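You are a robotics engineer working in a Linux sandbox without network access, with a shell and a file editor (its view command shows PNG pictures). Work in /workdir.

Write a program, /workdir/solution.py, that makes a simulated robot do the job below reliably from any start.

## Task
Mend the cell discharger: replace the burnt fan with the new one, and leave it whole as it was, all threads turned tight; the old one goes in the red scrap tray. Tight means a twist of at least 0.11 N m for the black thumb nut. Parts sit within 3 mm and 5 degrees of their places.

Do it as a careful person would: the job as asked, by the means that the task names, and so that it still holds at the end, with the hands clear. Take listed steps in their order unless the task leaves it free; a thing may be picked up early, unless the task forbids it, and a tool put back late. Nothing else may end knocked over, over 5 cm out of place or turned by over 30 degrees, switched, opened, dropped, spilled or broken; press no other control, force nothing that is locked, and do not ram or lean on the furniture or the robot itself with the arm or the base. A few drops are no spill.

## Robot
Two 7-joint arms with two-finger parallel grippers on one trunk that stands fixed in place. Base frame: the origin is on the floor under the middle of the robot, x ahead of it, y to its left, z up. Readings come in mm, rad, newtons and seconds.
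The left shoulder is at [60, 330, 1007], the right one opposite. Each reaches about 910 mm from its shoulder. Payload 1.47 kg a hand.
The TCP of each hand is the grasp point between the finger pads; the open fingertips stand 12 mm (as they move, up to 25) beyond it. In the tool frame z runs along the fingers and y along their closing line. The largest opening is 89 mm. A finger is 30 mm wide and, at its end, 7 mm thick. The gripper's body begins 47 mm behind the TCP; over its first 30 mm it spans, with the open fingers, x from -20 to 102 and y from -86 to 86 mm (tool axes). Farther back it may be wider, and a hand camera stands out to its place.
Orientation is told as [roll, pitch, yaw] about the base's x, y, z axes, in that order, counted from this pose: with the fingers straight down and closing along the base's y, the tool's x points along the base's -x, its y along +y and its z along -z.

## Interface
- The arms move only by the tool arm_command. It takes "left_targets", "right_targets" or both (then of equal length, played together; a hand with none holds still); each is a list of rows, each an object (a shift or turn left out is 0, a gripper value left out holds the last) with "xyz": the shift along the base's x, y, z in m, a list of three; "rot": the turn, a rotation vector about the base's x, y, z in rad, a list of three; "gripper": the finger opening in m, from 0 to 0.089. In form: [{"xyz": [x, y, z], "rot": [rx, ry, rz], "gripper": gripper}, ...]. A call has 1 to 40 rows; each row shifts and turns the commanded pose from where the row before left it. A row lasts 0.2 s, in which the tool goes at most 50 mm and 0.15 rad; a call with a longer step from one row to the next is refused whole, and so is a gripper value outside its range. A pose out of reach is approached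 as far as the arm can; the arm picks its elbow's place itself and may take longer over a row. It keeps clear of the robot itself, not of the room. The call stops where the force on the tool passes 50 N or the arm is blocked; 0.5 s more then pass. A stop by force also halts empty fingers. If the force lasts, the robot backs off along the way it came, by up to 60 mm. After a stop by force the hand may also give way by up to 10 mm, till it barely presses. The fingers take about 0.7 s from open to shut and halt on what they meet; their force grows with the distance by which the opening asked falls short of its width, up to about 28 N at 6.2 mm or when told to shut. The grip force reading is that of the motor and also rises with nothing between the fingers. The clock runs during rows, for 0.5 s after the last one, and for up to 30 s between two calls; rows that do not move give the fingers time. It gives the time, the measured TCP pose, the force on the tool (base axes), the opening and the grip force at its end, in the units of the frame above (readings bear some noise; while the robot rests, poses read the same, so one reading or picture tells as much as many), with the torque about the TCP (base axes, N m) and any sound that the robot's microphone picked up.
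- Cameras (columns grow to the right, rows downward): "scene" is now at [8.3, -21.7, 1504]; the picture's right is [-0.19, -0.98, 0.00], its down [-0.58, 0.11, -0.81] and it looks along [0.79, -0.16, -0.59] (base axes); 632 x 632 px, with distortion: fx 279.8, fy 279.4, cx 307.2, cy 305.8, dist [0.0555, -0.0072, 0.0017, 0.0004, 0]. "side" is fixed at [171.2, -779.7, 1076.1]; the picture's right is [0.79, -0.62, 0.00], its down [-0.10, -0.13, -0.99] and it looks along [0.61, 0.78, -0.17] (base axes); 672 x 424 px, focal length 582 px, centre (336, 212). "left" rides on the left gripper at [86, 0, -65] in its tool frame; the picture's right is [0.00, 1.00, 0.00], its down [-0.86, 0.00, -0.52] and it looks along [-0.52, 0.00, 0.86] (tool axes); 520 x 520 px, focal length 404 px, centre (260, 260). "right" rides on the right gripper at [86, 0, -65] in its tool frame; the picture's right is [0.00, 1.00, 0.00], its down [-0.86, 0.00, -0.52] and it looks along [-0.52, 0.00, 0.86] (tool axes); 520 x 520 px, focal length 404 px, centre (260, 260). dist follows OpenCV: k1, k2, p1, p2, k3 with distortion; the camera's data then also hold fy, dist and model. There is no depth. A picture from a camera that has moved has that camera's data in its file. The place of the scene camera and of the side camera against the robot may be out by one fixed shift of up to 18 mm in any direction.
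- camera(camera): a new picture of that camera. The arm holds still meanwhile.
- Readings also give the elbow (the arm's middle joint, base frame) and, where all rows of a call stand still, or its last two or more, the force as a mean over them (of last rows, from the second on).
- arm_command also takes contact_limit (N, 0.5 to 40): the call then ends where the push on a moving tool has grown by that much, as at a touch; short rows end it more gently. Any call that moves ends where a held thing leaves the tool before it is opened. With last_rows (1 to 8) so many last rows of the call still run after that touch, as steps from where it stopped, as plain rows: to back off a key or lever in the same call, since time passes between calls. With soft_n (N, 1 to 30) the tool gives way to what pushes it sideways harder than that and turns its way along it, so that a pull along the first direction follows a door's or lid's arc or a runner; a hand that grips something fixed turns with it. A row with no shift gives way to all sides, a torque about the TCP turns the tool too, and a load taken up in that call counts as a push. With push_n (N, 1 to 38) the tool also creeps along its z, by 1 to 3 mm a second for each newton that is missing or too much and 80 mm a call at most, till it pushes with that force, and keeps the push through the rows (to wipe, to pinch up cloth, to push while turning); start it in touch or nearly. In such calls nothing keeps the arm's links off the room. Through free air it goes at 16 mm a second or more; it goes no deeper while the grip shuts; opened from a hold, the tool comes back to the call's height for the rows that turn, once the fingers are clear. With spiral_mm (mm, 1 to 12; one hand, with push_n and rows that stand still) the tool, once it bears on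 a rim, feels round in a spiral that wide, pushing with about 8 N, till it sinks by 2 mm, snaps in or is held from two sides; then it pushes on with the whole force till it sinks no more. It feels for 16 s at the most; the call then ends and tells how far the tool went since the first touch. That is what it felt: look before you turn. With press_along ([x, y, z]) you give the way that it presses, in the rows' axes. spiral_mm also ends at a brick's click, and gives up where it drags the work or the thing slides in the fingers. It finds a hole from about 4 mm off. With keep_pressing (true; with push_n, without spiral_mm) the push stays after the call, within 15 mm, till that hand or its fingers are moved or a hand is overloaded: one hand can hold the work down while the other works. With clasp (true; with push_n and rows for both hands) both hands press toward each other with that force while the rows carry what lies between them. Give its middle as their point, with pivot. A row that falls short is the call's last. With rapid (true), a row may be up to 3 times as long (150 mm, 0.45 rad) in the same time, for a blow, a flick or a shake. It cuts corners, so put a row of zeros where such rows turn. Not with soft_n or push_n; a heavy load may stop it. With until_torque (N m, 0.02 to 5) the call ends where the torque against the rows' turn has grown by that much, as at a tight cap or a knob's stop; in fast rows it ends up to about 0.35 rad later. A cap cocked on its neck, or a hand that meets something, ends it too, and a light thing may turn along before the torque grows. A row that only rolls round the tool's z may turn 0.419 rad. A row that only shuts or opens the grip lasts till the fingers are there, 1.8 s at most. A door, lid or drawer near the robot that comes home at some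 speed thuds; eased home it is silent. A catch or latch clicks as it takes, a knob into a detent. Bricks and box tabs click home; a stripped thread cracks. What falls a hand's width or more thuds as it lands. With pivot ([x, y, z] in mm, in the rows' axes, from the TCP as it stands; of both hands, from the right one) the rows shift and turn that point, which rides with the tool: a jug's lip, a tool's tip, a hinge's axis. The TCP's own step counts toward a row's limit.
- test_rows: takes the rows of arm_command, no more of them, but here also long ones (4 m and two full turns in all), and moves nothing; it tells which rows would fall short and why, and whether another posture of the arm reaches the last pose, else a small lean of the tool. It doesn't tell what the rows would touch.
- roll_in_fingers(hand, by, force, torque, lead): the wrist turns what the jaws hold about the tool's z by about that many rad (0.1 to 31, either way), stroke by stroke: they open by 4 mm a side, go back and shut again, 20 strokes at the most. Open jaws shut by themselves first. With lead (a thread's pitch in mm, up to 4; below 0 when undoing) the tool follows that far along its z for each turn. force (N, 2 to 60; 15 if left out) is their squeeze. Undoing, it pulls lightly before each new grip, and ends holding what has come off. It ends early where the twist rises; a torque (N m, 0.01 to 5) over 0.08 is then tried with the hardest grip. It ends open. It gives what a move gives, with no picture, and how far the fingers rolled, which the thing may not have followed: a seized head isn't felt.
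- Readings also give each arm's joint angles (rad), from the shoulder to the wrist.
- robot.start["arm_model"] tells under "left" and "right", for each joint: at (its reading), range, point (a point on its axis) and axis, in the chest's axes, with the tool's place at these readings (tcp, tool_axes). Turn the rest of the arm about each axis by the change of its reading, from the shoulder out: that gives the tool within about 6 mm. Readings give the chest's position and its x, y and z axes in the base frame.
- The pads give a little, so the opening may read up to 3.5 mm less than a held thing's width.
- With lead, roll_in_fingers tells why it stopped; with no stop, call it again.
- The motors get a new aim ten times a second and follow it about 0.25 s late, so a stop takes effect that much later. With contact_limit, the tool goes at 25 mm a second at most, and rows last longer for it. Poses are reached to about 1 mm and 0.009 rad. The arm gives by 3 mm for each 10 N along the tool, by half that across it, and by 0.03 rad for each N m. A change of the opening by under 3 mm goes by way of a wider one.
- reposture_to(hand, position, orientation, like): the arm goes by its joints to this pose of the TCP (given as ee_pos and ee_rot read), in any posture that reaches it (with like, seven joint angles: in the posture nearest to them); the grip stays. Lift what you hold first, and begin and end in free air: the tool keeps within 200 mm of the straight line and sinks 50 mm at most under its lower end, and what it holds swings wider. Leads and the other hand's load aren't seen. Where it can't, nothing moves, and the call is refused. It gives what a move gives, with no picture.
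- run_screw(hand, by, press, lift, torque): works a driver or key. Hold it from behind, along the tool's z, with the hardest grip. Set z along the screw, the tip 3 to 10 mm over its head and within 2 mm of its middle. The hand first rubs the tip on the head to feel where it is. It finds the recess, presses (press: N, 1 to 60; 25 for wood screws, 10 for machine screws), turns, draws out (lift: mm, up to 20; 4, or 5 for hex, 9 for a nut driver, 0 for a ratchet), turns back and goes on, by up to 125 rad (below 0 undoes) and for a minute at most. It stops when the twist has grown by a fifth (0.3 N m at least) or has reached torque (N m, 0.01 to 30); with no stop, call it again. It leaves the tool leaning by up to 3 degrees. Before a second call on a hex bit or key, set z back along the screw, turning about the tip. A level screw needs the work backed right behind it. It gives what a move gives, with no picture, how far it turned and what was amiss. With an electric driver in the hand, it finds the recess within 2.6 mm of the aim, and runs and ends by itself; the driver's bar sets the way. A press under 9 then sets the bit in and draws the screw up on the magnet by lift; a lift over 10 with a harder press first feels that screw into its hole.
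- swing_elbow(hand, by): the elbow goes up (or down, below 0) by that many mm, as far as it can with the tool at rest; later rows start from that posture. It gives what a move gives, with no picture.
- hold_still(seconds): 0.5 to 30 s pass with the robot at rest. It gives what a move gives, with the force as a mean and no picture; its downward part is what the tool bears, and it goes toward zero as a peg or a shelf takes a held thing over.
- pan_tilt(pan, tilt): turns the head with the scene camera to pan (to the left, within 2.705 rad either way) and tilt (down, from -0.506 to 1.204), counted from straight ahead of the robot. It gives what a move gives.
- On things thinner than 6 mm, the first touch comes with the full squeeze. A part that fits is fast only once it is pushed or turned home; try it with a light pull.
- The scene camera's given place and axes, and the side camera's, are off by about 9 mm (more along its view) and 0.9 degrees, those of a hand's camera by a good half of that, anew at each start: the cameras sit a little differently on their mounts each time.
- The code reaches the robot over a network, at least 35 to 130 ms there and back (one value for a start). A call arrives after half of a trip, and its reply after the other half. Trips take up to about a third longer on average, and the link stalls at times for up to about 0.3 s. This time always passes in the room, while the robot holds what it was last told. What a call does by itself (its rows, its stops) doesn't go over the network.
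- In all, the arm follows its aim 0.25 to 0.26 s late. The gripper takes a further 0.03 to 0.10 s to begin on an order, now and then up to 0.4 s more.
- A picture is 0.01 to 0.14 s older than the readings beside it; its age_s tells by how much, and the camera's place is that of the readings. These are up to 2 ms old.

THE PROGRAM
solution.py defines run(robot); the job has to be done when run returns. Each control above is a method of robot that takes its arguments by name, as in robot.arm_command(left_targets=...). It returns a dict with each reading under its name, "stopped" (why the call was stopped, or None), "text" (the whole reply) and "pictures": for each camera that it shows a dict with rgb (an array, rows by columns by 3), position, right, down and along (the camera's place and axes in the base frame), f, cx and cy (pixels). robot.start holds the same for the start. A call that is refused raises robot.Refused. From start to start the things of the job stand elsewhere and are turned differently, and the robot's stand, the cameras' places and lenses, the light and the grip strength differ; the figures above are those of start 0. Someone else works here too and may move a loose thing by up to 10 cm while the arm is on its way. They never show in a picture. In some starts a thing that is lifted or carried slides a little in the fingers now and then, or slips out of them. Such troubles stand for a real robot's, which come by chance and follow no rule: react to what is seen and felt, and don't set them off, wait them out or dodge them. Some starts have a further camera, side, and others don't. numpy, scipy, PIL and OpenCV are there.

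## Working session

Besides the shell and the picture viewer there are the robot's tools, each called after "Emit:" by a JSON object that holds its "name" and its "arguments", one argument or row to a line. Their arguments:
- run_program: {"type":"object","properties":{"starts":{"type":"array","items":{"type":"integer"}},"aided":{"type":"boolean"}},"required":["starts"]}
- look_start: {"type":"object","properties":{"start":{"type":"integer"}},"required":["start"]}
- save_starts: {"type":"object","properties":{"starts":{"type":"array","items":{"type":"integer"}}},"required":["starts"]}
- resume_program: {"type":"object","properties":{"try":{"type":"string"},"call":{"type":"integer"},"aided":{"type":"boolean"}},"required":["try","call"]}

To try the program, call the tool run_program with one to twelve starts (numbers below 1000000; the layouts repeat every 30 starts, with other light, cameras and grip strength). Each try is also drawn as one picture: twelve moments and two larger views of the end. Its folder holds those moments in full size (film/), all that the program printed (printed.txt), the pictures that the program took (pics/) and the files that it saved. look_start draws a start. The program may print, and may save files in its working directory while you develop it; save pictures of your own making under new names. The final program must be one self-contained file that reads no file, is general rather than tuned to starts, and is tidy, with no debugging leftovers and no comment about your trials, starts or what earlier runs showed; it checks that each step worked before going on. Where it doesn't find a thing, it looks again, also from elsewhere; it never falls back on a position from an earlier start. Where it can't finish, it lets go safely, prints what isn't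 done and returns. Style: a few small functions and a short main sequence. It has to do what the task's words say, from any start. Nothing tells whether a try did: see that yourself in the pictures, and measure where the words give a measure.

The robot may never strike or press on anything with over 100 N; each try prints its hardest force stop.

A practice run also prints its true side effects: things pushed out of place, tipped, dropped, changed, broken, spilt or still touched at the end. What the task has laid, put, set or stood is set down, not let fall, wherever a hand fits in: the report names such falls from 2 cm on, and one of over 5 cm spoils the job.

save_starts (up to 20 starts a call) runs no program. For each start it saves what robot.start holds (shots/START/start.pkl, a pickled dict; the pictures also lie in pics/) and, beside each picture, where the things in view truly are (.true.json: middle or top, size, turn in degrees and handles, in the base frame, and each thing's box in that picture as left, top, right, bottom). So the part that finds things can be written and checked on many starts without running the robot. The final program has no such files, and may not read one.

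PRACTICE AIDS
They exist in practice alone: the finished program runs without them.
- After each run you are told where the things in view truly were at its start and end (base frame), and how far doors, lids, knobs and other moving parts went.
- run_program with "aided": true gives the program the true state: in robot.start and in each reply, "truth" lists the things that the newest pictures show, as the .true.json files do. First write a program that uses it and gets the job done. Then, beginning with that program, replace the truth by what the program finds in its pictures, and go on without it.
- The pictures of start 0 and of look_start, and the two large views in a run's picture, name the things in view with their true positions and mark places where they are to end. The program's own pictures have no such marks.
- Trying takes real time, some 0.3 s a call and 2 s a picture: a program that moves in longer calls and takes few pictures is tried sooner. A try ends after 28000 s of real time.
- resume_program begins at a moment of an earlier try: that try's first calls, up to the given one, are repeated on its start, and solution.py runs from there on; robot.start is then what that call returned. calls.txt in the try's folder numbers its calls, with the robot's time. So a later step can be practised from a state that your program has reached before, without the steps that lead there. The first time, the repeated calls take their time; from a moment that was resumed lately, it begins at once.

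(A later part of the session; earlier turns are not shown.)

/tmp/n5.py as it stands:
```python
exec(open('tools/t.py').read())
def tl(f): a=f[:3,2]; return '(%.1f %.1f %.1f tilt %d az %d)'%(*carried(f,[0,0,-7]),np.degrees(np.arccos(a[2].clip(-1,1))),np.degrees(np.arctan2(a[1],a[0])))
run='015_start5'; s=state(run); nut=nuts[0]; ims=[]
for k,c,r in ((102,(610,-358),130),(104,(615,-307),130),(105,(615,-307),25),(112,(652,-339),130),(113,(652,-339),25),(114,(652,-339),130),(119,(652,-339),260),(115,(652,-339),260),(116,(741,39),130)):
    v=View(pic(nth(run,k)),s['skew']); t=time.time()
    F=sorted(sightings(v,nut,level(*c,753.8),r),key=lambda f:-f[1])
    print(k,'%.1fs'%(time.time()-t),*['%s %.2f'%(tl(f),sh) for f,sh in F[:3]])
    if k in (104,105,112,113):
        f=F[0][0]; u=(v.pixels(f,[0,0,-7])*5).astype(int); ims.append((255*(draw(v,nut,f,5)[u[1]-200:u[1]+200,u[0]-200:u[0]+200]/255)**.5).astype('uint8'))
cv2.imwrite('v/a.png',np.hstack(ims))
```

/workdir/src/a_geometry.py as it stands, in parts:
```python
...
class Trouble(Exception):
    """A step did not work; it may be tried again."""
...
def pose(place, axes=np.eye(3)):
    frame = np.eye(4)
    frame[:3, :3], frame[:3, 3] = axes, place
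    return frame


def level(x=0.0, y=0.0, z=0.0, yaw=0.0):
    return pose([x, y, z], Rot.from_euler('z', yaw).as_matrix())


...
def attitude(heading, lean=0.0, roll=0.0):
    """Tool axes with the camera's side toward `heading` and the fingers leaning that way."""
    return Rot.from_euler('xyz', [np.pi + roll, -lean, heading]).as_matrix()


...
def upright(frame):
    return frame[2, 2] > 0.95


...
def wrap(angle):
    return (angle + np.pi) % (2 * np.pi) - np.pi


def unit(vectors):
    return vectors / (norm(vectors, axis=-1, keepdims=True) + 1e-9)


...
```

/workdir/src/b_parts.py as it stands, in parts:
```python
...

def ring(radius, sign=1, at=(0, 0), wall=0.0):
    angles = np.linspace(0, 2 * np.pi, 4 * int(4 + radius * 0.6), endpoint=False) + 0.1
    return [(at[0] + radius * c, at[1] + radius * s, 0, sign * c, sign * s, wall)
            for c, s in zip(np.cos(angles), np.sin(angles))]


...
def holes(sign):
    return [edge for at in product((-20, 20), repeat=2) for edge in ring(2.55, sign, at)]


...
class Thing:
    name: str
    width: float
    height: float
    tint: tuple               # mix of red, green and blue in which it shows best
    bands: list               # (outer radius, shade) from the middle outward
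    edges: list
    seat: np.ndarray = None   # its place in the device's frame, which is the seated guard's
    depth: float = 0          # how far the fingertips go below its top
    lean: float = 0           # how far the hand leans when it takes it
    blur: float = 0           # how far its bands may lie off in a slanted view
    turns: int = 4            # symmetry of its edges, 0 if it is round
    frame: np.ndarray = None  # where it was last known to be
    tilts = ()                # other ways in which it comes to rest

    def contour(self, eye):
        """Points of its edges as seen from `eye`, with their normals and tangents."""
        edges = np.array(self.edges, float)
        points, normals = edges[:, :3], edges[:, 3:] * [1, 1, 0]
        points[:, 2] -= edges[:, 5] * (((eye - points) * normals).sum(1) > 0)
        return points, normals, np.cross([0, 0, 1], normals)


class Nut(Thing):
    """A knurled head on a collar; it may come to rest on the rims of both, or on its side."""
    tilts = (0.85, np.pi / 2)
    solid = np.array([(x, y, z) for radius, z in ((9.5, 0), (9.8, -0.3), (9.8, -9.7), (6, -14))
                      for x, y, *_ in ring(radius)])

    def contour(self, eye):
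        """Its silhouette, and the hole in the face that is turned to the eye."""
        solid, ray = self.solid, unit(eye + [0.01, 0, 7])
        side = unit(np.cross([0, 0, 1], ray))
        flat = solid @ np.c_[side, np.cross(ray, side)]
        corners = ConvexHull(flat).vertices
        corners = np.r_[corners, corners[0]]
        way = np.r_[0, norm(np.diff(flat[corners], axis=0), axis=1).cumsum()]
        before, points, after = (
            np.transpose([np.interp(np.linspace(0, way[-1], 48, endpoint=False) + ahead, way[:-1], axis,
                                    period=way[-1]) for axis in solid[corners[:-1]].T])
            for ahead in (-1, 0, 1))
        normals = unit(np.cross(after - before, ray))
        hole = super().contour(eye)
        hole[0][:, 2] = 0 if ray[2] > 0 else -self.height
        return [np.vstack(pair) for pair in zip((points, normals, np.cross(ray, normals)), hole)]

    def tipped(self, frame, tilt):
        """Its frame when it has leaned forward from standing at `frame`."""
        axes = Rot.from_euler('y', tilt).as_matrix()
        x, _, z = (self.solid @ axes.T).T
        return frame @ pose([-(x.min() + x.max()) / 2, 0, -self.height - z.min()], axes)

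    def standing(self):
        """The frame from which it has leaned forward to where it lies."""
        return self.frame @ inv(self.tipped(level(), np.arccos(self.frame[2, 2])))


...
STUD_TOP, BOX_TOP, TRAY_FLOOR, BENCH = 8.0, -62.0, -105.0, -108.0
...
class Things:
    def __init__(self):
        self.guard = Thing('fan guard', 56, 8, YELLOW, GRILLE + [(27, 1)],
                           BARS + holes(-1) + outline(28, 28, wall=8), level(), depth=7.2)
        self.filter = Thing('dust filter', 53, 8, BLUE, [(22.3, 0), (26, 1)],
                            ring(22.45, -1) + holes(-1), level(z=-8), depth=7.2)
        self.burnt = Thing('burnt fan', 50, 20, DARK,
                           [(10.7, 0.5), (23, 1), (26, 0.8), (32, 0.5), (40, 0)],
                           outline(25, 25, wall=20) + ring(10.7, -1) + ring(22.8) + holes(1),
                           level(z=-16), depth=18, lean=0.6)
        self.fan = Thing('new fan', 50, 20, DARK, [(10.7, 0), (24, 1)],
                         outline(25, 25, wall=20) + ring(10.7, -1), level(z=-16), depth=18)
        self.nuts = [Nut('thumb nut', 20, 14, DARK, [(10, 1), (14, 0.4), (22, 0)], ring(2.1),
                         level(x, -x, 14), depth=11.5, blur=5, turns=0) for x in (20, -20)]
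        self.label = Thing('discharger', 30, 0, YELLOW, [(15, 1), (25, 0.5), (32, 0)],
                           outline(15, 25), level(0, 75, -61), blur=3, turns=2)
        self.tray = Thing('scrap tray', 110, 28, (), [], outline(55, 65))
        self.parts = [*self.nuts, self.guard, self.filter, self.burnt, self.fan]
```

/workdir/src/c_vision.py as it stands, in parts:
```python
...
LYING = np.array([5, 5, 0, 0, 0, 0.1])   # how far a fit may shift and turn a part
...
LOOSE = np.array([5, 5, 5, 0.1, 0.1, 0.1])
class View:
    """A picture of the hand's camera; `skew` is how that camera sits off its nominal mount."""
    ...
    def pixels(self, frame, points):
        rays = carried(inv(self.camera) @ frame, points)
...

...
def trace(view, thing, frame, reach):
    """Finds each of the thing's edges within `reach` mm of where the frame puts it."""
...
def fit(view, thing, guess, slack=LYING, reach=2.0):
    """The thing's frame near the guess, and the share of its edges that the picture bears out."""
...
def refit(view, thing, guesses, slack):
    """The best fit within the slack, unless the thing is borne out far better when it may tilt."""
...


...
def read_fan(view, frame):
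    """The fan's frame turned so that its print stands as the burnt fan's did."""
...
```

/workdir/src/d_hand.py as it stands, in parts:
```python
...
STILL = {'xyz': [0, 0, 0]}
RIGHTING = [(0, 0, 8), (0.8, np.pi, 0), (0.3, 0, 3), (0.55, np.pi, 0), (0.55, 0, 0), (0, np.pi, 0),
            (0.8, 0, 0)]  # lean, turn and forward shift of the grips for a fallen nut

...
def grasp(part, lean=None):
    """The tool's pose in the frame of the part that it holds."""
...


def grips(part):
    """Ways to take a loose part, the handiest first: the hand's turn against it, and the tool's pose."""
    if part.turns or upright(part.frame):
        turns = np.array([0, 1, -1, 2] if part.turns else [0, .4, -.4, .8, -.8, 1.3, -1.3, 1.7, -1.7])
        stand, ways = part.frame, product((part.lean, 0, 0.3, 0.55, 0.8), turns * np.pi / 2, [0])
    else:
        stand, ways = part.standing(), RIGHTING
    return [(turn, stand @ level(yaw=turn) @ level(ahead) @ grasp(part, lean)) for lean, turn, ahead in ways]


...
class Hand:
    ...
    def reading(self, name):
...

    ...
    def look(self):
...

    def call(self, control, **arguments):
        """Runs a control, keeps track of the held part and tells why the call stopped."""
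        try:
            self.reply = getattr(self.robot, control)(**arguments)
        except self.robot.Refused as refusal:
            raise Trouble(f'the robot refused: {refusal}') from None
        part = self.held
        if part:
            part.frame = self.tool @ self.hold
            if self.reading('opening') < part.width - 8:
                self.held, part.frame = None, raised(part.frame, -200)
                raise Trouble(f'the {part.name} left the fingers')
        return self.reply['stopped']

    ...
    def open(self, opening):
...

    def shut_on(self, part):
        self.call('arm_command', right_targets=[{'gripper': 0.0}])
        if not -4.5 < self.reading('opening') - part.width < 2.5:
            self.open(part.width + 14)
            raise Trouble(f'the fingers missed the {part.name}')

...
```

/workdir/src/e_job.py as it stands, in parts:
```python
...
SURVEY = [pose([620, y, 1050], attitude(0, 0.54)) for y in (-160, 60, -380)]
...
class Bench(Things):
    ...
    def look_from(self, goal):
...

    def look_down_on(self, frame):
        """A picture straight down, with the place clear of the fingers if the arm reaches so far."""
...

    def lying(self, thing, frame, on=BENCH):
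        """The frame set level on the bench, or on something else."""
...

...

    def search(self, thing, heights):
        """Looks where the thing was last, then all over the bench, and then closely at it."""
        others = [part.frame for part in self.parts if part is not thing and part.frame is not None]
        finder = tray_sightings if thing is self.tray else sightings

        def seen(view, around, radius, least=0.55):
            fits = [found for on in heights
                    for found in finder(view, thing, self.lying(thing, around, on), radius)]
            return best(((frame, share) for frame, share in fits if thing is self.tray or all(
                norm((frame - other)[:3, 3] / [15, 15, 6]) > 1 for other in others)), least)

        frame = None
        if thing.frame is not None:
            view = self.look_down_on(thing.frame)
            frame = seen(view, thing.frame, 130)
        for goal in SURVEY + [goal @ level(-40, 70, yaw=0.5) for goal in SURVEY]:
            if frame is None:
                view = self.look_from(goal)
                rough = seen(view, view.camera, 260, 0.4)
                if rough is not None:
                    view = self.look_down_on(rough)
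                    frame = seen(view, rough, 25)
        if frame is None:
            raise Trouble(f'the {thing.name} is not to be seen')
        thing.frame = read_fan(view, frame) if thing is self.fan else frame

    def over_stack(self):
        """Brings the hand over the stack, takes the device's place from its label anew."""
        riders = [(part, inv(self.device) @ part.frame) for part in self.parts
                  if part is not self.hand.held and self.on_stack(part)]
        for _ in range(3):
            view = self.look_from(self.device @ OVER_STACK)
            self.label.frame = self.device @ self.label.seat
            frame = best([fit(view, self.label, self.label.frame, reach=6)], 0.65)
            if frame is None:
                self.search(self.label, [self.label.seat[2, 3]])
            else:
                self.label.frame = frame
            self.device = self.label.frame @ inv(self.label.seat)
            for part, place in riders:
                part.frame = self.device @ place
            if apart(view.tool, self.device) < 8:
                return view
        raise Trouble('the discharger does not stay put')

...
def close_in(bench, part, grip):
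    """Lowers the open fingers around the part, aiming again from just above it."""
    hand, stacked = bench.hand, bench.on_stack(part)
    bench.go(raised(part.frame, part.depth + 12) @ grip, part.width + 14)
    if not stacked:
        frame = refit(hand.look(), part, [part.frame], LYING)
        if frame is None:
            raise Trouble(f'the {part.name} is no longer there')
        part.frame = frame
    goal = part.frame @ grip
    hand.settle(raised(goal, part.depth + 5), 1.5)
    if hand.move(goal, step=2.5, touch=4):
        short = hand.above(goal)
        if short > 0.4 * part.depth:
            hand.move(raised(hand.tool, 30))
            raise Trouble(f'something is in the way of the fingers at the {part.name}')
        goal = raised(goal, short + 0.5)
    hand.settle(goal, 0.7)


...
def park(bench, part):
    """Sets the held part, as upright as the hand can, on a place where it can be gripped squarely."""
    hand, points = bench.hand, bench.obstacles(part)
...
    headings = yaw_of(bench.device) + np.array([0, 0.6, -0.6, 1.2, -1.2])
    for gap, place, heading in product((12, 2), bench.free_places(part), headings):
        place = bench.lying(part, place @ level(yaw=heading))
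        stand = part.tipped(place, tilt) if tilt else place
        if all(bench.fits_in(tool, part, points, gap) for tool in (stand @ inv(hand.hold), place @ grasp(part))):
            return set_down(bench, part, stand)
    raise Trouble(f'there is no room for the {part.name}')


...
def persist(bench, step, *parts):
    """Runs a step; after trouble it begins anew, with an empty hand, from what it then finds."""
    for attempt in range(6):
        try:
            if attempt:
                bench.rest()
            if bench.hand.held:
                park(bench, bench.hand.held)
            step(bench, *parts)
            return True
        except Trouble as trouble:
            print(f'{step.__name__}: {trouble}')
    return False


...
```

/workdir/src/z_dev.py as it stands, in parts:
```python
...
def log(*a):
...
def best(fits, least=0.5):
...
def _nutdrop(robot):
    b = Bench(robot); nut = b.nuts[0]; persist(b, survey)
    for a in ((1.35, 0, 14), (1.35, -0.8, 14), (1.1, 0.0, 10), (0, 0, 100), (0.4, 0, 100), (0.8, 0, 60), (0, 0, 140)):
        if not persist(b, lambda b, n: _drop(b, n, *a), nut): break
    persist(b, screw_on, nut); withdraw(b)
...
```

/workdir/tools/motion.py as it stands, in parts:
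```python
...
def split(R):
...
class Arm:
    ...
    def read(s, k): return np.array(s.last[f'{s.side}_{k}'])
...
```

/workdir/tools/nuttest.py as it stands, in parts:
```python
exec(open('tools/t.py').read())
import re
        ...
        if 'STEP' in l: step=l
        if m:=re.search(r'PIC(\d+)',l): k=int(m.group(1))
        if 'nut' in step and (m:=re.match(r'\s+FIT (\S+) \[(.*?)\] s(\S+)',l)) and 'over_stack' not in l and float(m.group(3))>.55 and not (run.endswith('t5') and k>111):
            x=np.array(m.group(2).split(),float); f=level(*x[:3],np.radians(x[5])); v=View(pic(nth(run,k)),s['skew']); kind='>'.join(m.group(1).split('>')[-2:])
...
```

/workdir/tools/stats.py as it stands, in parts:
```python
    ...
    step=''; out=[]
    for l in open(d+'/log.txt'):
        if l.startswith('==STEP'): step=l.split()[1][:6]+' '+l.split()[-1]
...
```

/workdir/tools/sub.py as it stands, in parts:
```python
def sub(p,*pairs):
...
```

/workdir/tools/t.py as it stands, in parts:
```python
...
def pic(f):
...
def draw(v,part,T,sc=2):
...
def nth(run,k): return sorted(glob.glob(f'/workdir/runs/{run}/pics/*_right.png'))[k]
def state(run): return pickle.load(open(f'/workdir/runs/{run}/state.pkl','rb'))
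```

View /workdir/v/a.png

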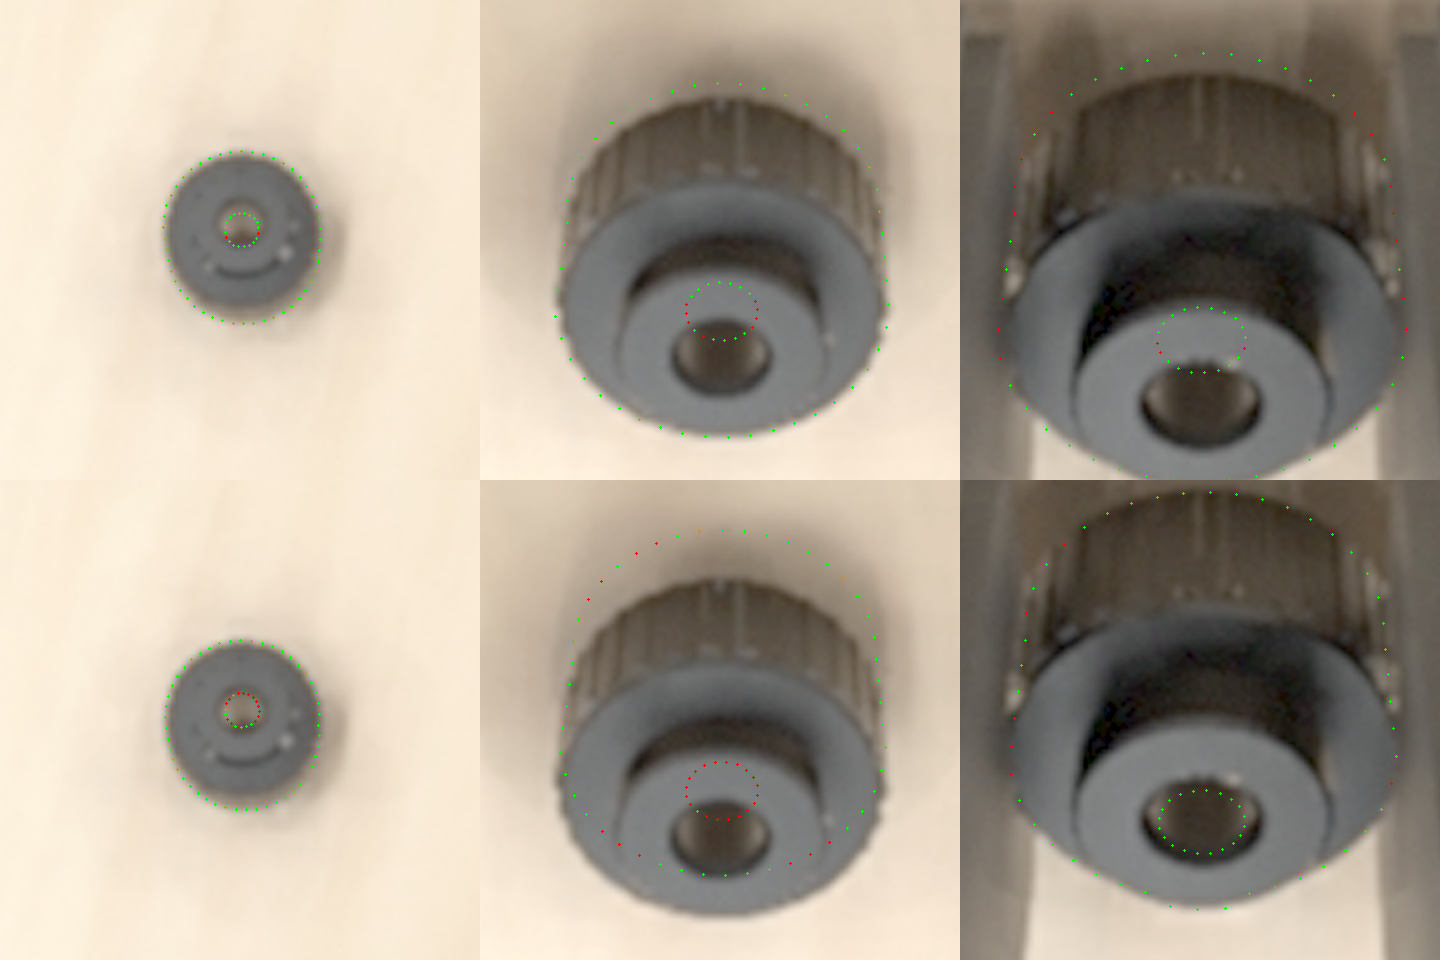

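```bash
cd /workdir && cat > /tmp/ed4.py <<'EOF'
import sys,re; sys.path.insert(0,'/workdir/tools')
from sub import sub
sub('/workdir/src/b_parts.py',
('''def ring(radius, sign=1, at=(0, 0), wall=0.0):
    angles = np.linspace(0, 2 * np.pi, 4 * int(4 + radius * 0.6), endpoint=False) + 0.1
    return [(at[0] + radius * c, at[1] + radius * s, 0, sign * c, sign * s, wall)
            for c, s in zip(np.cos(angles), np.sin(angles))]
''','''def ring(radius, sign=1, x=0, y=0, z=0):
    angles = np.linspace(0, 2 * np.pi, 4 * int(4 + radius * 0.6), endpoint=False) + 0.1
    return [(x + radius * c, y + radius * s, z, sign * c, sign * s, 0)
            for c, s in zip(np.cos(angles), np.sin(angles))]
'''),
("for edge in ring(2.55, sign, at)]","for edge in ring(2.55, sign, *at)]"),
('''    tilts = ()                # other ways in which it comes to rest

''','''    tilts = ()                # other ways in which it comes to rest

    @property
    def narrowest(self):
        return self.height if self.tilts else self.width

'''),
('''    solid = np.array([(x, y, z) for radius, z in ((9.5, 0), (9.8, -0.3), (9.8, -9.7), (6, -14))
                      for x, y, *_ in ring(radius)])
''','''    solid = np.array(ring(9.5) + ring(9.8, z=-0.3) + ring(9.8, z=-9.7) + ring(5.7, z=-14))[:, :3]
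'''),
('"""Its silhouette, and the hole in the face that is turned to the eye."""','"""Its silhouette, and the edges of the face that is turned to the eye."""'),
('''        hole = super().contour(eye)
        hole[0][:, 2] = 0 if ray[2] > 0 else -self.height
        return [np.vstack(pair) for pair in zip((points, normals, np.cross(ray, normals)), hole)]
''','''        faces = super().contour(eye)
        shown = (faces[0][:, 2] == 0) == (ray[2] > 0)
        return [np.vstack([rim, face[shown]])
                for rim, face in zip((points, normals, np.cross(ray, normals)), faces)]
'''),
('''    def tipped(self, frame, tilt):
        """Its frame when it has leaned forward from standing at `frame`."""
        axes = Rot.from_euler('y', tilt).as_matrix()
        x, _, z = (self.solid @ axes.T).T
        return frame @ pose([-(x.min() + x.max()) / 2, 0, -self.height - z.min()], axes)
''','''    def resting(self, frame, axes):
        """Its frame when it rests, turned to these axes, where it would stand at `frame`."""
        x, y, z = (self.solid @ axes.T).T
        return frame @ pose([-(x.min() + x.max()) / 2, -(y.min() + y.max()) / 2,
                             -self.height - z.min()], axes)

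    def tipped(self, frame, tilt):
        return self.resting(frame, Rot.from_euler('y', tilt).as_matrix())
'''),
("""[(10, 1), (14, 0.4), (22, 0)], ring(2.1),
""","""[(10, 1), (14, 0.4), (22, 0)],
                         ring(2.1) + ring(2.75, z=-14) + ring(5.6, -1, z=-14),
"""))
sub('/workdir/src/d_hand.py',
('''    if part.turns or upright(part.frame):
        turns = np.array([0, 1, -1, 2] if part.turns else [0, .4, -.4, .8, -.8, 1.3, -1.3, 1.7, -1.7])
        stand, ways = part.frame, product((part.lean, 0, 0.3, 0.55, 0.8), turns * np.pi / 2, [0])
    else:
        stand, ways = part.standing(), RIGHTING
    return [(turn, stand @ level(yaw=turn) @ level(ahead) @ grasp(part, lean)) for lean, turn, ahead in ways]
''','''    turns = np.radians([0, 90, -90, 180] if part.turns else [0, 30, -30, 60, -60, 90, -90, 135, -135])
    stand, ways = part.frame, list(product([(part.lean, 0)] + STANCES, turns))
    if part.tilts and not upright(stand):
        stand, ways = part.standing(), RIGHTING + ways
    return [(turn, stand @ level(yaw=turn) @ level(ahead) @ grasp(part, lean))
            for (lean, ahead), turn in ways]
'''),
("""RIGHTING = [(0, 0, 8), (0.8, np.pi, 0), (0.3, 0, 3), (0.55, np.pi, 0), (0.55, 0, 0), (0, np.pi, 0),
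            (0.8, 0, 0)]  # lean, turn and forward shift of the grips for a fallen nut""",
"""STANCES = [(0, 0), (0, 7), (0, -7), (0.3, 0), (0.55, 0), (0.8, 0)]  # a grip's lean and forward shift
RIGHTING = [((0, 8), 0), ((0.8, 0), np.pi), ((0.3, 3), 0), ((0.55, 0), np.pi), ((0, 0), np.pi)]"""),
("< part.width - 8:","< part.narrowest - 8:"),
("if not -4.5 < self.reading('opening') - part.width < 2.5:","if not part.narrowest - 4.5 < self.reading('opening') < part.width + 2.5:"))
s=open('/workdir/src/e_job.py').read()
a,b=s.index('    def search(self'),s.index('    def over_stack')
s=s[:a]+'''    def may_be(self, part, frame, view):
        """Whether a sighting can be the part: something bears it, and it is not another part."""
        x, y, z = (inv(self.device) @ frame)[:3, 3]
        sight = unit(frame[:3, 3] - view.camera[:3, 3])
        for other in self.parts:
            if other is not part and other.frame is not None:
                gap = (other.frame - frame)[:3, 3]
                twin = other.width == part.width and norm(np.cross(sight, gap)) < 0.8 * part.width
                if twin or norm(gap / [15, 15, 6]) < 1:
                    return False
        on_box = z < BOX_TOP + 30 and abs(x) < 60 and abs(y - 25) < 90
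        return z < BENCH + 30 or on_box or np.hypot(x, y) < 45

    def search(self, thing, heights):
        """Looks where the thing was last, then all over the bench, and closely at what may be it."""
        finder = tray_sightings if thing is self.tray else sightings

        def seen(view, around, radius):
            return [(frame, share) for on in heights
                    for frame, share in finder(view, thing, self.lying(thing, around, on), radius)
                    if thing not in self.parts or self.may_be(thing, frame, view)]

        def places():
            yield thing.frame, 130
            for goal in SURVEY + [goal @ level(-40, 70, yaw=0.5) for goal in SURVEY]:
                view = self.look_from(goal)
                yield best(seen(view, view.camera, 260), 0.4), 25

        found = []
        for place, radius in places():
            if place is not None:
                view = self.look_down_on(place)
                found += [(read_fan(view, frame) if thing is self.fan else frame, share)
                          for frame, share in seen(view, place, radius)]
            if best(found, 0.6) is not None:
                break
        if best(found) is None:
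            raise Trouble(f'the {thing.name} is not to be seen')
        thing.frame = best(found)

'''+s[b:]
open('/workdir/src/e_job.py','w').write(s)
sub('/workdir/src/e_job.py',
('''        frame = refit(hand.look(), part, [part.frame], LYING)
        if frame is None:
            raise Trouble(f'the {part.name} is no longer there')
        part.frame = frame
''','''        flips = [part.tipped(part.frame, np.pi)] if part.tilts and upright(part.frame) else []
        frame = refit(hand.look(), part, [part.frame] + flips, LYING)
        if frame is None:
            raise Trouble(f'the {part.name} is no longer there')
        if flips and frame[2, 2] < 0:
            grip = inv(flips[0]) @ part.frame @ level(6) @ grip
        part.frame = frame
'''),
('''    lean = np.arctan2(hand.hold[2, 0], -hand.hold[2, 2])
    tilt = lean - np.clip(lean, -0.1, 0.9) if part.tilts else 0
''','''    lean = wrap(np.arctan2(hand.hold[0, 2], -hand.hold[2, 2]) - 0.7) + 0.7
    axes = attitude(0, np.clip(lean, -0.1, 1.2)) @ hand.hold[:3, :3]
'''),
("stand = part.tipped(place, tilt) if tilt else place","stand = part.resting(place, axes) if part.tilts else place"),
("for attempt in range(6):","for attempt in range(8):"))
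EOF
python /tmp/ed4.py; cat > /tmp/n6.py <<'EOF'
exec(open('tools/t.py').read())
import re
nut=nuts[0]; R=[]
for d in sorted(glob.glob('runs/01[567]_start*')):
    run=d[5:]
    if not os.path.exists(d+'/state.pkl'): continue
    s=state(run); step=''; k=0
    for l in open(d+'/log.txt'):
        if 'STEP' in l: step=l
        if m:=re.search(r'PIC(\d+)',l): k=int(m.group(1))
        if 'nut' in step and (m:=re.match(r'\s+FIT (\S+) \[(.*?)\] s(\S+)',l)):
            x=np.array(m.group(2).split(),float)
            if 'seen' in l: last=x
            if 'close_in>refit' in l and abs(last[4])<1 and last[2]<760:
                f=level(*last[:3],np.radians(x[5])); v=View(pic(nth(run,k)),s['skew'])
                a,b=fit(v,nut,f,LYING,3),fit(v,nut,nut.tipped(f,np.pi),LYING,3)
                R.append('%s/%d %.2f %.2f (%.2f)'%(run[1:].replace('start',''),k,a[1],b[1],fit(v,nut,b[0],LOOSE,3)[1]-.15))
print(*R,sep=' | ')
EOF
python /tmp/n6.py; python tools/stats.py 015 0 1 | grep -E "seen|refit"
```

```text
15_0/109 0.84 0.26 (0.29) | 15_0/128 0.84 0.28 (0.29) | 15_1/89 0.85 0.26 (0.32) | 15_1/102 0.79 0.26 (0.28) | 15_10/97 0.85 0.26 (0.28) | 15_10/110 0.87 0.27 (0.28) | 15_28/96 0.90 0.27 (0.30) | 15_28/113 0.78 0.29 (0.27) | 15_28/121 0.84 0.26 (0.27) | 15_29/81 0.00 0.00 (-0.15) | 15_29/83 0.87 0.25 (0.31) | 15_29/98 0.85 0.27 (0.27) | 15_4/100 0.78 0.25 (0.27) | 15_4/120 0.82 0.27 (0.26) | 15_5/103 0.00 0.00 (-0.15) | 15_5/105 0.57 0.38 (0.27) | 15_5/113 0.31 0.20 (0.18) | 15_6/99 0.76 0.29 (0.30) | 15_6/134 0.87 0.26 (0.32) | 15_7/88 0.87 0.28 (0.31) | 15_7/104 0.87 0.28 (0.31) | 15_9/107 0.81 0.26 (0.25) | 15_9/123 0.84 0.25 (0.27) | 16_0/17 0.81 0.26 (0.31) | 16_3/25 0.84 0.25 (0.24) | 16_3/32 0.79 0.25 (0.25) | 17_3/35 0.44 0.42 (0.37) | 17_3/50 0.87 0.27 (0.27) | 17_3/65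 0.82 0.26 (0.27) | 17_3/87 0.84 0.26 (0.25) | 17_3/94 0.46 0.22 (0.27) | 17_3/102 0.85 0.24 (0.27) | 17_8/17 0.50 0.53 (0.51) | 17_8/39 0.85 0.24 (0.28) | 17_8/61 0.00 0.00 (-0.15) | 17_8/63 0.85 0.19 (0.28)
check_hold>refit fan                     n38 [0.55 0.6  0.66 0.71 0.79]
check_hold>refit filter                  n33 [0.85 0.89 0.95 1.   1.  ]
check_hold>refit guard                   n34 [0.84 0.88 0.9  0.94 0.94]
check_hold>refit nut                     n64 [0.54 0.64 0.79 0.9  0.98]
close_in>refit fan                       n15 [0.01 0.88 1.   1.   1.  ]
close_in>refit filter                    n10 [0.9  0.94 1.   1.   1.  ]
close_in>refit guard                     n10 [0.93 0.95 0.98 1.   1.  ]
close_in>refit nut                       n23 [0.   0.33 0.84 0.89 0.91]
search>seen fan                          n45 [0.73 0.81 0.99 1.   1.  ]
search>seen filter                       n10 [0.82 0.83 0.92 1.   1.  ]
search>seen guard                        n10 [0.9  0.95 0.97 1.   1.  ]
search>seen nut                          n63 [0.29 0.45 0.55 0.64 0.95]
```

```bash
cd /workdir && cat > /tmp/m1.py <<'EOF'
exec(open('tools/t.py').read())
nut=nuts[0]; ims=[]
for run,k,f in (('017_start8',17,nut.tipped(level(553.6,-184.9,754.4),np.pi)),('017_start3',35,None),('017_start3',94,None),('015_start5',105,level(615,-307,753.8))):
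    s=state(run); v=View(pic(nth(run,k)),s['skew'])
    if f is None:
        import re
        L=open(f'runs/{run}/log.txt').read().split(f'PIC{k} ')[1]; x=np.array(re.search(r'FIT \S+ \[(.*?)\]',L).group(1).split(),float); print(x); f=level(*x[:3])
    a,b=fit(v,nut,f,LYING,3); tr=trace(v,nut,a,.8)
    m=((v.pixels(a,tr[0])-tr[1])*tr[2]).sum(1); print(k,b,np.round(m,1)[::2], np.round(tr[3],1)[::2])
    u=(v.pixels(a,[0,0,-7])*5).astype(int); ims.append((255*(draw(v,nut,a,5)[u[1]-200:u[1]+200,u[0]-200:u[0]+200]/255)**.5).astype('uint8'))
cv2.imwrite('v/a.png',np.hstack(ims))
EOF
python /tmp/m1.py
```

```text
17 0.5 [ 2.   1.6  0.6  0.5  0.2  0.3  0.2  0.1  0.2  0.2  0.1  0.2  0.8  1.3  1.7  1.   0.   0.1 -0.  -0.1  0.   0.   0.2  0.7 -1.  -1.2 -1.2 -1.3 -0.8 -0.3 -0.3 -1.1 -1.3 -1.  -1.7 -3.  -3.9 -4.6  0.7
  1.   1.7  1.2  1.3  1.6  0.9  0.8  2.2 -1.7] [1.  1.  1.  1.  1.  1.  1.  1.  1.  1.  1.  1.  1.  1.  1.  1.  1.  1.  1.  1.  1.  1.  1.  1.  1.  1.  1.  1.  1.  1.  1.  1.  1.  1.  0.  0.  0.  0.  0.6 0.9 1.  1.  1.  1.  1.  0.4 0.  0. ]
[ 662.36 -325.93  751.32   -0.25   -3.07   -4.58]
35 0.6323529411764706 [ 0.8  1.   0.6 -0.1 -0.1 -0.3 -0.2 -0.2 -0.4 -0.  -0.  -0.   0.2  1.6  1.9  0.4  0.2 -0.3 -0.1 -0.5 -0.6 -0.3 -0.3 -0.   1.5 -3.7 -1.9 -0.6  2.3 -4.   1.7  1.2 -1.7 -4.1] [1.  1.  1.  1.  1.  1.  1.  1.  1.  1.  1.  1.  1.  1.  1.  1.  1.  1.  1.  1.  1.  1.  1.  1.  0.  0.2 0.  0.3 0.2 0.1 0.4 0.1 0.  0.1]
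[ 605.87 -171.74  759.84   -0.45   -0.92   -4.59]
94 0.7647058823529411 [ 0.7  0.9  0.4  0.1  0.2 -0.6 -0.5  0.3  0.4  0.6  0.8  1.9 -0.2  0.  -0.3  0.6  0.5  0.   0.1  0.6 -0.5 -0.6  0.7 -1.3 -0.3 -0.3  0.1  1.7  1.9  2.1 -0.9 -1.2  0.9  0.8] [1.  1.  1.  1.  0.8 1.  1.  1.  1.  1.  1.  1.  1.  1.  1.  1.  1.  1.  1.  1.  1.  1.  1.  1.  0.5 0.7 0.7 1.  1.  1.  1.  1.  0.8 0.8]
105 0.5735294117647058 [ 1.4  0.  -1.2 -2.  -2.6 -2.9 -2.3 -2.2 -1.2 -0.5  0.4  1.2  0.4  0.1 -0.2 -0.1 -0.  -0.5 -0.2  0.  -0.3  0.1  0.6  1.2 -3.8 -3.4  1.6  0.9  0.6  0.4  0.5  0.7  1.  -2.5] [1.  0.6 1.  1.  1.  1.  1.  1.  1.  1.  1.  1.  1.  1.  1.  1.  1.  1.  1.  1.  1.  1.  1.  1.  0.9 0.5 1.  1.  0.8 0.8 0.7 0.8 1.  0.3]
```

View /workdir/v/a.png

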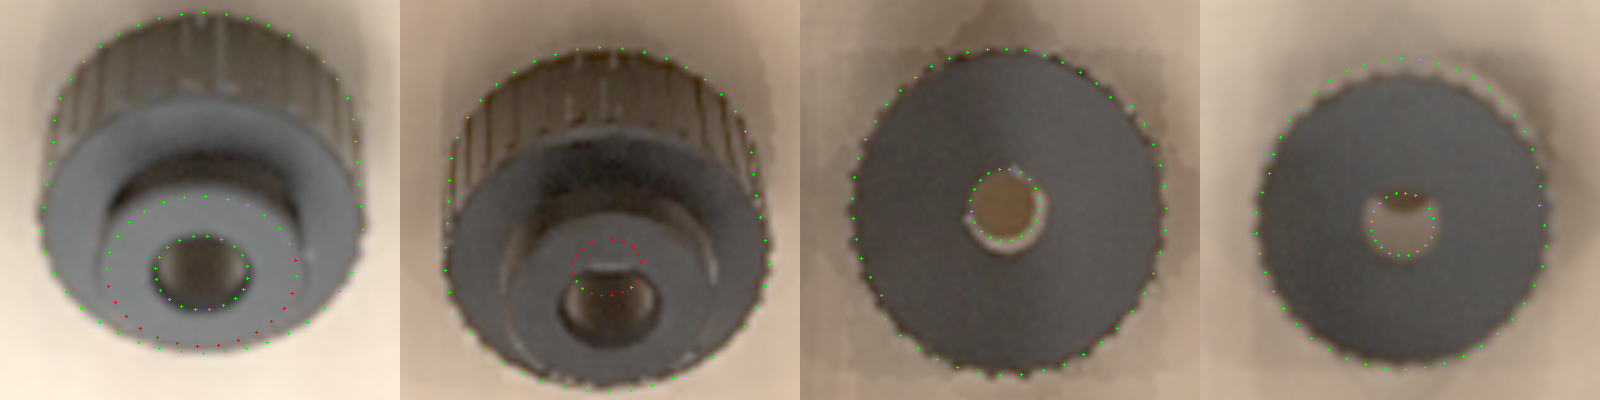

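```bash
cd /workdir && cat > /tmp/n7.py <<'EOF'
exec(open('tools/t.py').read())
import re
nut=nuts[0]
def case(run,k,tilt=0):
    s=state(run); v=View(pic(nth(run,k)),s['skew'])
    L=open(f'runs/{run}/log.txt').read().split(f'PIC{k} ')[1]; x=np.array(re.search(r'FIT \S+ \[(.*?)\]',L).group(1).split(),float)
    f=pose(x[:3],Rot.from_euler('xyz',x[3:],degrees=True).as_matrix())
    if tilt is not None: f=nut.tipped(level(*x[:2],s['device'][2,3]-94),tilt)
    return v,fit(v,nut,f,LYING,3)[0]
C={'up':[case('015_start0',109),case('015_start1',102),case('015_start28',113),case('015_start6',99),case('015_start9',107),case('016_start3',32)],
   'top':[case('017_start3',94),case('015_start5',105)],
   'flip':[case('017_start8',17,np.pi),case('017_start3',35,np.pi),case('017_start8',22,np.pi)],
   'side':[case('016_start3',38,None),case('016_start3',43,None),case('017_start8',24,None)],
   '50':[case('016_start3',17,None),case('016_start0',26,None)]}
def setp(p):
    rt,z1,rk,z2,rb,rc,h1,h2=p
    Nut.solid=np.array(ring(rt)+ring(rk,z=-z1)+ring(rk,z=-z2)+ring(rb,z=-10)+ring(rc,z=-14))[:,:3]
    nut.edges=ring(h1)+ring(h2,z=-14)
def score(p):
    setp(p); return {k:np.mean([fit(v,nut,f,LYING,1.5)[1] for v,f in c]) for k,c in C.items()}
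tot=lambda r:2*r['up']+r['flip']+.5*(r['top']+r['side']+r['50'])
p=np.array([9.5,.3,9.8,9.7,9.5,5.9,2.1,2.9]); b=score(p); print(p,b)
for it in range(3):
  for i,d in enumerate([.2,.3,.1,.3,.3,.3,.15,.15]):
    for sg in (1,-1):
        q=p.copy(); q[i]+=sg*d; r=score(q)
        if tot(r)>tot(b): p,b=q,r; break
  print(p,{k:round(float(x),2) for k,x in b.items()})
EOF
time python /tmp/n7.py
```

```text
[9.5 0.3 9.8 9.7 9.5 5.9 2.1 2.9] {'up': np.float64(0.7941176470588235), 'top': np.float64(0.5073529411764706), 'flip': np.float64(0.75), 'side': np.float64(0.6127450980392157), '50': np.float64(0.5514705882352942)}
[9.3  0.3  9.9  9.7  9.5  5.9  1.95 3.05] {'up': 0.85, 'top': 0.42, 'flip': 0.79, 'side': 0.65, '50': 0.6}
[ 9.1   0.6  10.    9.4   9.5   5.9   1.95  3.05] {'up': 0.92, 'top': 0.51, 'flip': 0.82, 'side': 0.63, '50': 0.6}
[ 9.1   0.6  10.1   9.4   9.8   5.9   1.95  3.05] {'up': 0.96, 'top': 0.61, 'flip': 0.84, 'side': 0.63, '50': 0.64}
real	0m29.910s
user	0m29.852s
sys	0m0.253s
```

```bash
cd /workdir && python - <<'EOF'
import sys,re; sys.path.insert(0,'/workdir/tools')
from sub import sub
sub('/workdir/src/b_parts.py',
("""    solid = np.array(ring(9.5) + ring(9.8, z=-0.3) + ring(9.8, z=-9.7) + ring(5.7, z=-14))[:, :3]
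""","""    solid = np.array([edge[:3] for radius, z in ((9.2, 0), (10, -0.6), (10, -9.6), (6, -14))
                      for edge in ring(radius, z=z)])
"""),
("""[(10, 1), (14, 0.4), (22, 0)],
                         ring(2.1) + ring(2.75, z=-14) + ring(5.6, -1, z=-14),
""","""[(10, 1), (14, 0.4), (22, 0)], ring(2) + ring(3, z=-14),
"""),
("it may come to rest on the rims of both, or on its side","it may also rest on the rims of both, on its side or head down"))
sub('/workdir/src/z_dev.py',
("((1.35, 0, 14), (1.35, -0.8, 14), (1.1, 0.0, 10), (0, 0, 100), (0.4, 0, 100), (0.8, 0, 60), (0, 0, 140))","((1.35, 0, 14), (0.3, 0, 50), (0.6, 0.3, 50), (0.9, -0.3, 40), (0, 0, 100), (0.4, 0, 100))"))
EOF
python /tmp/n6.py; python /tmp/n5.py;  python /tmp/n2.py; python tools/plan.py 013 | cut -c1-120; tools/build.sh nutdrop
```

```text
15_0/109 0.93 0.37 (0.54) | 15_0/128 0.93 0.37 (0.53) | 15_1/89 0.94 0.37 (0.56) | 15_1/102 0.97 0.37 (0.54) | 15_10/97 1.00 0.37 (0.54) | 15_10/110 1.00 0.34 (0.53) | 15_28/96 0.97 0.38 (0.56) | 15_28/113 0.97 0.40 (0.51) | 15_28/121 0.96 0.38 (0.53) | 15_29/81 0.00 0.00 (-0.15) | 15_29/83 0.96 0.38 (0.54) | 15_29/98 0.96 0.34 (0.56) | 15_4/100 0.93 0.38 (0.50) | 15_4/120 0.94 0.35 (0.51) | 15_5/103 0.00 0.00 (-0.15) | 15_5/105 0.44 0.44 (0.44) | 15_5/113 0.34 0.31 (0.29) | 15_6/99 0.90 0.38 (0.54) | 15_6/134 0.96 0.38 (0.57) | 15_7/88 1.00 0.40 (0.56) | 15_7/104 0.99 0.43 (0.56) | 15_9/107 0.90 0.35 (0.51) | 15_9/123 0.93 0.37 (0.48) | 16_0/17 0.96 0.37 (0.56) | 16_3/25 0.96 0.37 (0.53) | 16_3/32 0.88 0.34 (0.45) | 17_3/35 0.44 0.87 (0.73) | 17_3/50 0.90 0.38 (0.54) | 17_3/65 0.91 0.40 (0.53) | 17_3/87 0.93 0.37 (0.48) | 17_3/94 0.54 0.28 (0.45) | 17_3/102 0.93 0.26 (0.50) | 17_8/17 0.49 0.93 (0.81) | 17_8/39 0.94 0.35 (0.54) | 17_8/61 0.00 0.00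 (-0.15) | 17_8/63 0.93 0.37 (0.56)
102 5.8s (639.7 -417.9 746.8 tilt 0 az 0) 0.71 (610.1 -357.9 746.8 tilt 0 az 0) 0.69 (640.4 -418.4 749.0 tilt 48 az 148) 0.63
104 4.5s (639.8 -418.0 746.8 tilt 0 az 0) 0.71 (615.0 -307.2 746.8 tilt 0 az 0) 0.71 (615.6 -306.7 749.0 tilt 48 az -133) 0.64
105 1.9s (615.2 -307.1 746.8 tilt 0 az 0) 0.47 (612.4 -308.0 749.0 tilt 48 az 15) 0.36 (615.1 -307.7 749.0 tilt 48 az 137) 0.35
112 5.2s (652.9 -338.9 749.0 tilt 48 az -138) 0.85 (652.9 -338.9 749.0 tilt 48 az -143) 0.83 (640.0 -418.1 746.8 tilt 0 az 0) 0.71
113 0.4s (651.9 -339.7 746.8 tilt 0 az 0) 0.28 (636.5 -312.1 746.8 tilt 0 az 0) 0.10
114 5.5s (652.9 -339.0 749.0 tilt 48 az -147) 0.85 (639.9 -417.8 746.8 tilt 0 az 0) 0.72 (652.1 -339.9 746.8 tilt 0 az 0) 0.65
119 5.0s (652.9 -339.2 749.0 tilt 48 az -145) 0.91 (639.6 -418.6 746.8 tilt 0 az 0) 0.82 (653.0 -339.3 749.0 tilt 48 az -149) 0.79
115 4.3s (652.7 -339.2 749.0 tilt 48 az -133) 0.74 (652.9 -339.3 749.0 tilt 48 az -147) 0.71 (653.0 -338.7 749.8 tilt 89 az -129) 0.63
116 2.3s (783.1 -52.3 749.8 tilt 89 az -80) 0.39 (782.9 -52.6 746.8 tilt 0 az 0) 0.34 (784.4 -53.2 749.0 tilt 48 az -55) 0.33
hold [-0.37  0.04 13.67] 0.7205882352941176 free [-0.38  0.13 -0.56 -0.81  1.67 -0.01]
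[ 0.    0.    0.05  0.    0.   -0.  ] 0.7647058823529411
[-0.17  0.03 -0.21 -0.11  0.79 -0.01] 0.7794117647058824
hold [ 0.04 -0.09 13.51] 0.7647058823529411 free [ 0.1   0.01 -0.06 -0.2   1.15 -0.  ]
[ 0.    0.    0.05 -0.    0.    0.  ] 0.6323529411764706
[-0.04 -0.05 -0.13  0.22  1.05  0.  ] 0.6911764705882353
013_start0 0.2s ['tray pitch0 turn0', 'new lean0.30 turn89']
013_start2 0.4s ['tray pitch0 turn0', 'new lean0.30 turn0']
013_start3 0.2s ['tray pitch0 turn0', 'new lean0.55 turn-89']
013_start5 0.2s ['tray pitch0 turn0']
013_start10 0.2s ['tray pitch0 turn0']
013_start14 0.2s ['tray pitch0 turn0', 'new lean0.30 turn0']
013_start18 0.2s ['tray pitch0 turn0']
013_start20 0.3s ['tray pitch0 turn0', 'new lean0.30 turn180']
013_start24 0.5s ['tray pitch0 turn0', 'new lean0.80 turn180']
013_start27 0.2s ['tray pitch0 turn0']
013_start28 0.2s ['tray pitch0 turn0']
013_start29 0.2s ['tray pitch0 turn0']
1012 solution.py
```

Emit:
{"name": "run_program", "arguments": {
  "starts": [8,11],
  "aided": true
}}

```text
start 8: the program ran to its end; ended at 952 s after 365 calls; force stops 12, the hardest at 56 N; side effects: none; picture: runs/018_start8/film.png
truly, at the start (base frame, mm): cell discharger middle [694.0, -87.0, 798.0], turned -106.0 degrees; new fan middle [566.0, -83.0, 750.0], turned 122.0 degrees; dust filter middle [687.0, -111.0, 836.0], turned -106.0 degrees; fan guard middle [687.0, -111.0, 844.0], turned -106.0 degrees; black thumb nut middle [674.0, -86.0, 855.0], turned -106.0 degrees; black thumb nut middle [701.0, -136.0, 855.0], turned -106.0 degrees; burnt fan middle [687.0, -111.0, 822.0], turned -106.0 degrees; scrap top [659.0, 105.0, 744.0], turned -72.0 degrees
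truly, at the end (base frame, mm): cell discharger middle [695.0, -87.0, 798.0], turned -106.0 degrees; new fan middle [566.0, -83.0, 750.0], turned 122.0 degrees; dust filter middle [688.0, -111.0, 836.0], turned -106.0 degrees; fan guard middle [688.0, -111.0, 844.0], turned -106.0 degrees; black thumb nut middle [674.0, -86.0, 855.0], turned -106.0 degrees; black thumb nut middle [688.0, -189.0, 747.0], turned 66.0 degrees; burnt fan middle [688.0, -111.0, 822.0], turned -106.0 degrees; scrap top [659.0, 105.0, 744.0], turned -72.0 degrees; discharger leaflet middle [899.0, -317.0, 873.0], turned -90.0 degrees; red scrap tray middle [659.0, 105.0, 754.0], turned -72.0 degrees
imit at 50 N (the readings are from after the stop); the commanded pose is now the measured one
<lambda>: the arm stopped: stopped in row 7 (right hand): the force on the tool passed its limit at 50 N (the readings are from after the stop); the commanded pose is now the measured one
<lambda>: the arm stopped: stopped in row 4 (right hand): the force on the tool passed its limit at 51 N (the readings are from after the stop); the commanded pose is now the measured one
<lambda>: the arm stopped: stopped in row 5 (right hand): the force on the tool passed its limit at 50 N (the readings are from after the stop); the commanded pose is now the measured one
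<lambda>: the arm stopped: stopped in row 2 (right hand): the force on the tool passed its limit at 53 N (the readings are from after the stop); the commanded pose is now the measured one
<lambda>: the arm stopped: stopped in row 7 (right hand): the force on the tool passed its limit at 50 N (the readings are from after the stop); the commanded pose is now the measured one
<lambda>: the arm stopped: stopped in row 3 (right hand): the force on the tool passed its limit at 55 N (the readings are from after the stop); the commanded pose is now the measured one
screw_on: the arm stopped: stopped in row 1 (right hand): the held thing left the tool; the commanded pose is now the measured one
screw_on: the arm stopped: stopped in row 2 (right hand): the held thing left the tool; the commanded pose is now the measured one
screw_on: the arm stopped: stopped in row 3 (right hand): the force on the tool passed its limit at 56 N (the readings are from after the stop); the commanded pose is now the measured one
screw_on: the arm stopped: stopped in row 2 (right hand): the force on the tool passed its limit at 52 N (the readings are from after the stop); the commanded pose is now the measured one
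screw_on: the arm stopped: stopped in row 4 (right hand): the held thing left the tool; the commanded pose is now the measured one
screw_on: the arm stopped: stopped in row 7 (right hand): the force on the tool passed its limit at 50 N (the readings are from after the stop); the commanded pose is now the measured one
screw_on: the arm stopped: stopped in row 2 (right hand): the force on the tool passed its limit at 52 N (the readings are from after the stop); the commanded pose is now the measured one
screw_on: the arm stopped: stopped in row 5 (right hand): the held thing left the tool; the commanded pose is now the measured one

start 11: the program ran to its end; ended at 456 s after 172 calls; force stops 0; side effects: none; picture: runs/018_start11/film.png
truly, at the start (base frame, mm): cell discharger middle [656.0, -98.0, 798.0], turned -91.0 degrees; new fan middle [611.0, -266.0, 750.0], turned 140.0 degrees; dust filter middle [655.0, -123.0, 836.0], turned -91.0 degrees; fan guard middle [655.0, -123.0, 844.0], turned -91.0 degrees; black thumb nut middle [636.0, -102.0, 855.0], turned -91.0 degrees; black thumb nut middle [675.0, -143.0, 855.0], turned -91.0 degrees; burnt fan middle [655.0, -123.0, 822.0], turned -91.0 degrees; scrap top [636.0, 127.0, 744.0], turned -85.0 degrees; red scrap tray middle [636.0, 127.0, 754.0], turned -85.0 degrees
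truly, at the end (base frame, mm): cell discharger middle [656.0, -98.0, 798.0], turned -92.0 degrees; new fan middle [611.0, -266.0, 750.0], turned 140.0 degrees; dust filter middle [655.0, -123.0, 836.0], turned -92.0 degrees; fan guard middle [655.0, -123.0, 844.0], turned -92.0 degrees; black thumb nut middle [636.0, -103.0, 855.0], turned -92.0 degrees; black thumb nut middle [559.0, -250.0, 747.0], turned 25.0 degrees; burnt fan middle [655.0, -123.0, 822.0], turned -92.0 degrees; scrap top [636.0, 127.0, 744.0], turned -85.0 degrees; discharger leaflet middle [899.0, -317.0, 873.0], turned -90.0 degrees
<lambda>: the arm fell short
<lambda>: the robot refused: it found no way there; nothing moved
<lambda>: the robot refused: it found no way there; nothing moved
<lambda>: the robot refused: it found no way there; nothing moved
<lambda>: the robot refused: it found no way there; nothing moved
<lambda>: the robot refused: it found no way there; nothing moved
<lambda>: the robot refused: it found no way there; nothing moved
<lambda>: the robot refused: it found no way there; nothing moved
screw_on: the arm fell short
screw_on: the robot refused: it found no way there; nothing moved
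screw_on: the robot refused: it found no way there; nothing moved
screw_on: the robot refused: it found no way there; nothing moved
screw_on: the robot refused: it found no way there; nothing moved
screw_on: the robot refused: it found no way there; nothing moved
screw_on: the robot refused: it found no way there; nothing moved
screw_on: the robot refused: it found no way there; nothing moved
rest: the arm fell short
rest: the robot refused: it found no way there; nothing moved
rest: the robot refused: it found no way there; nothing moved
rest: the robot refused: it found no way there; nothing moved
rest: the robot refused: it found no way there; nothing moved
rest: the robot refused: it found no way there; nothing moved
rest: the robot refused: it found no way there; nothing moved
rest: the robot refused: it found no way there; nothing moved
```

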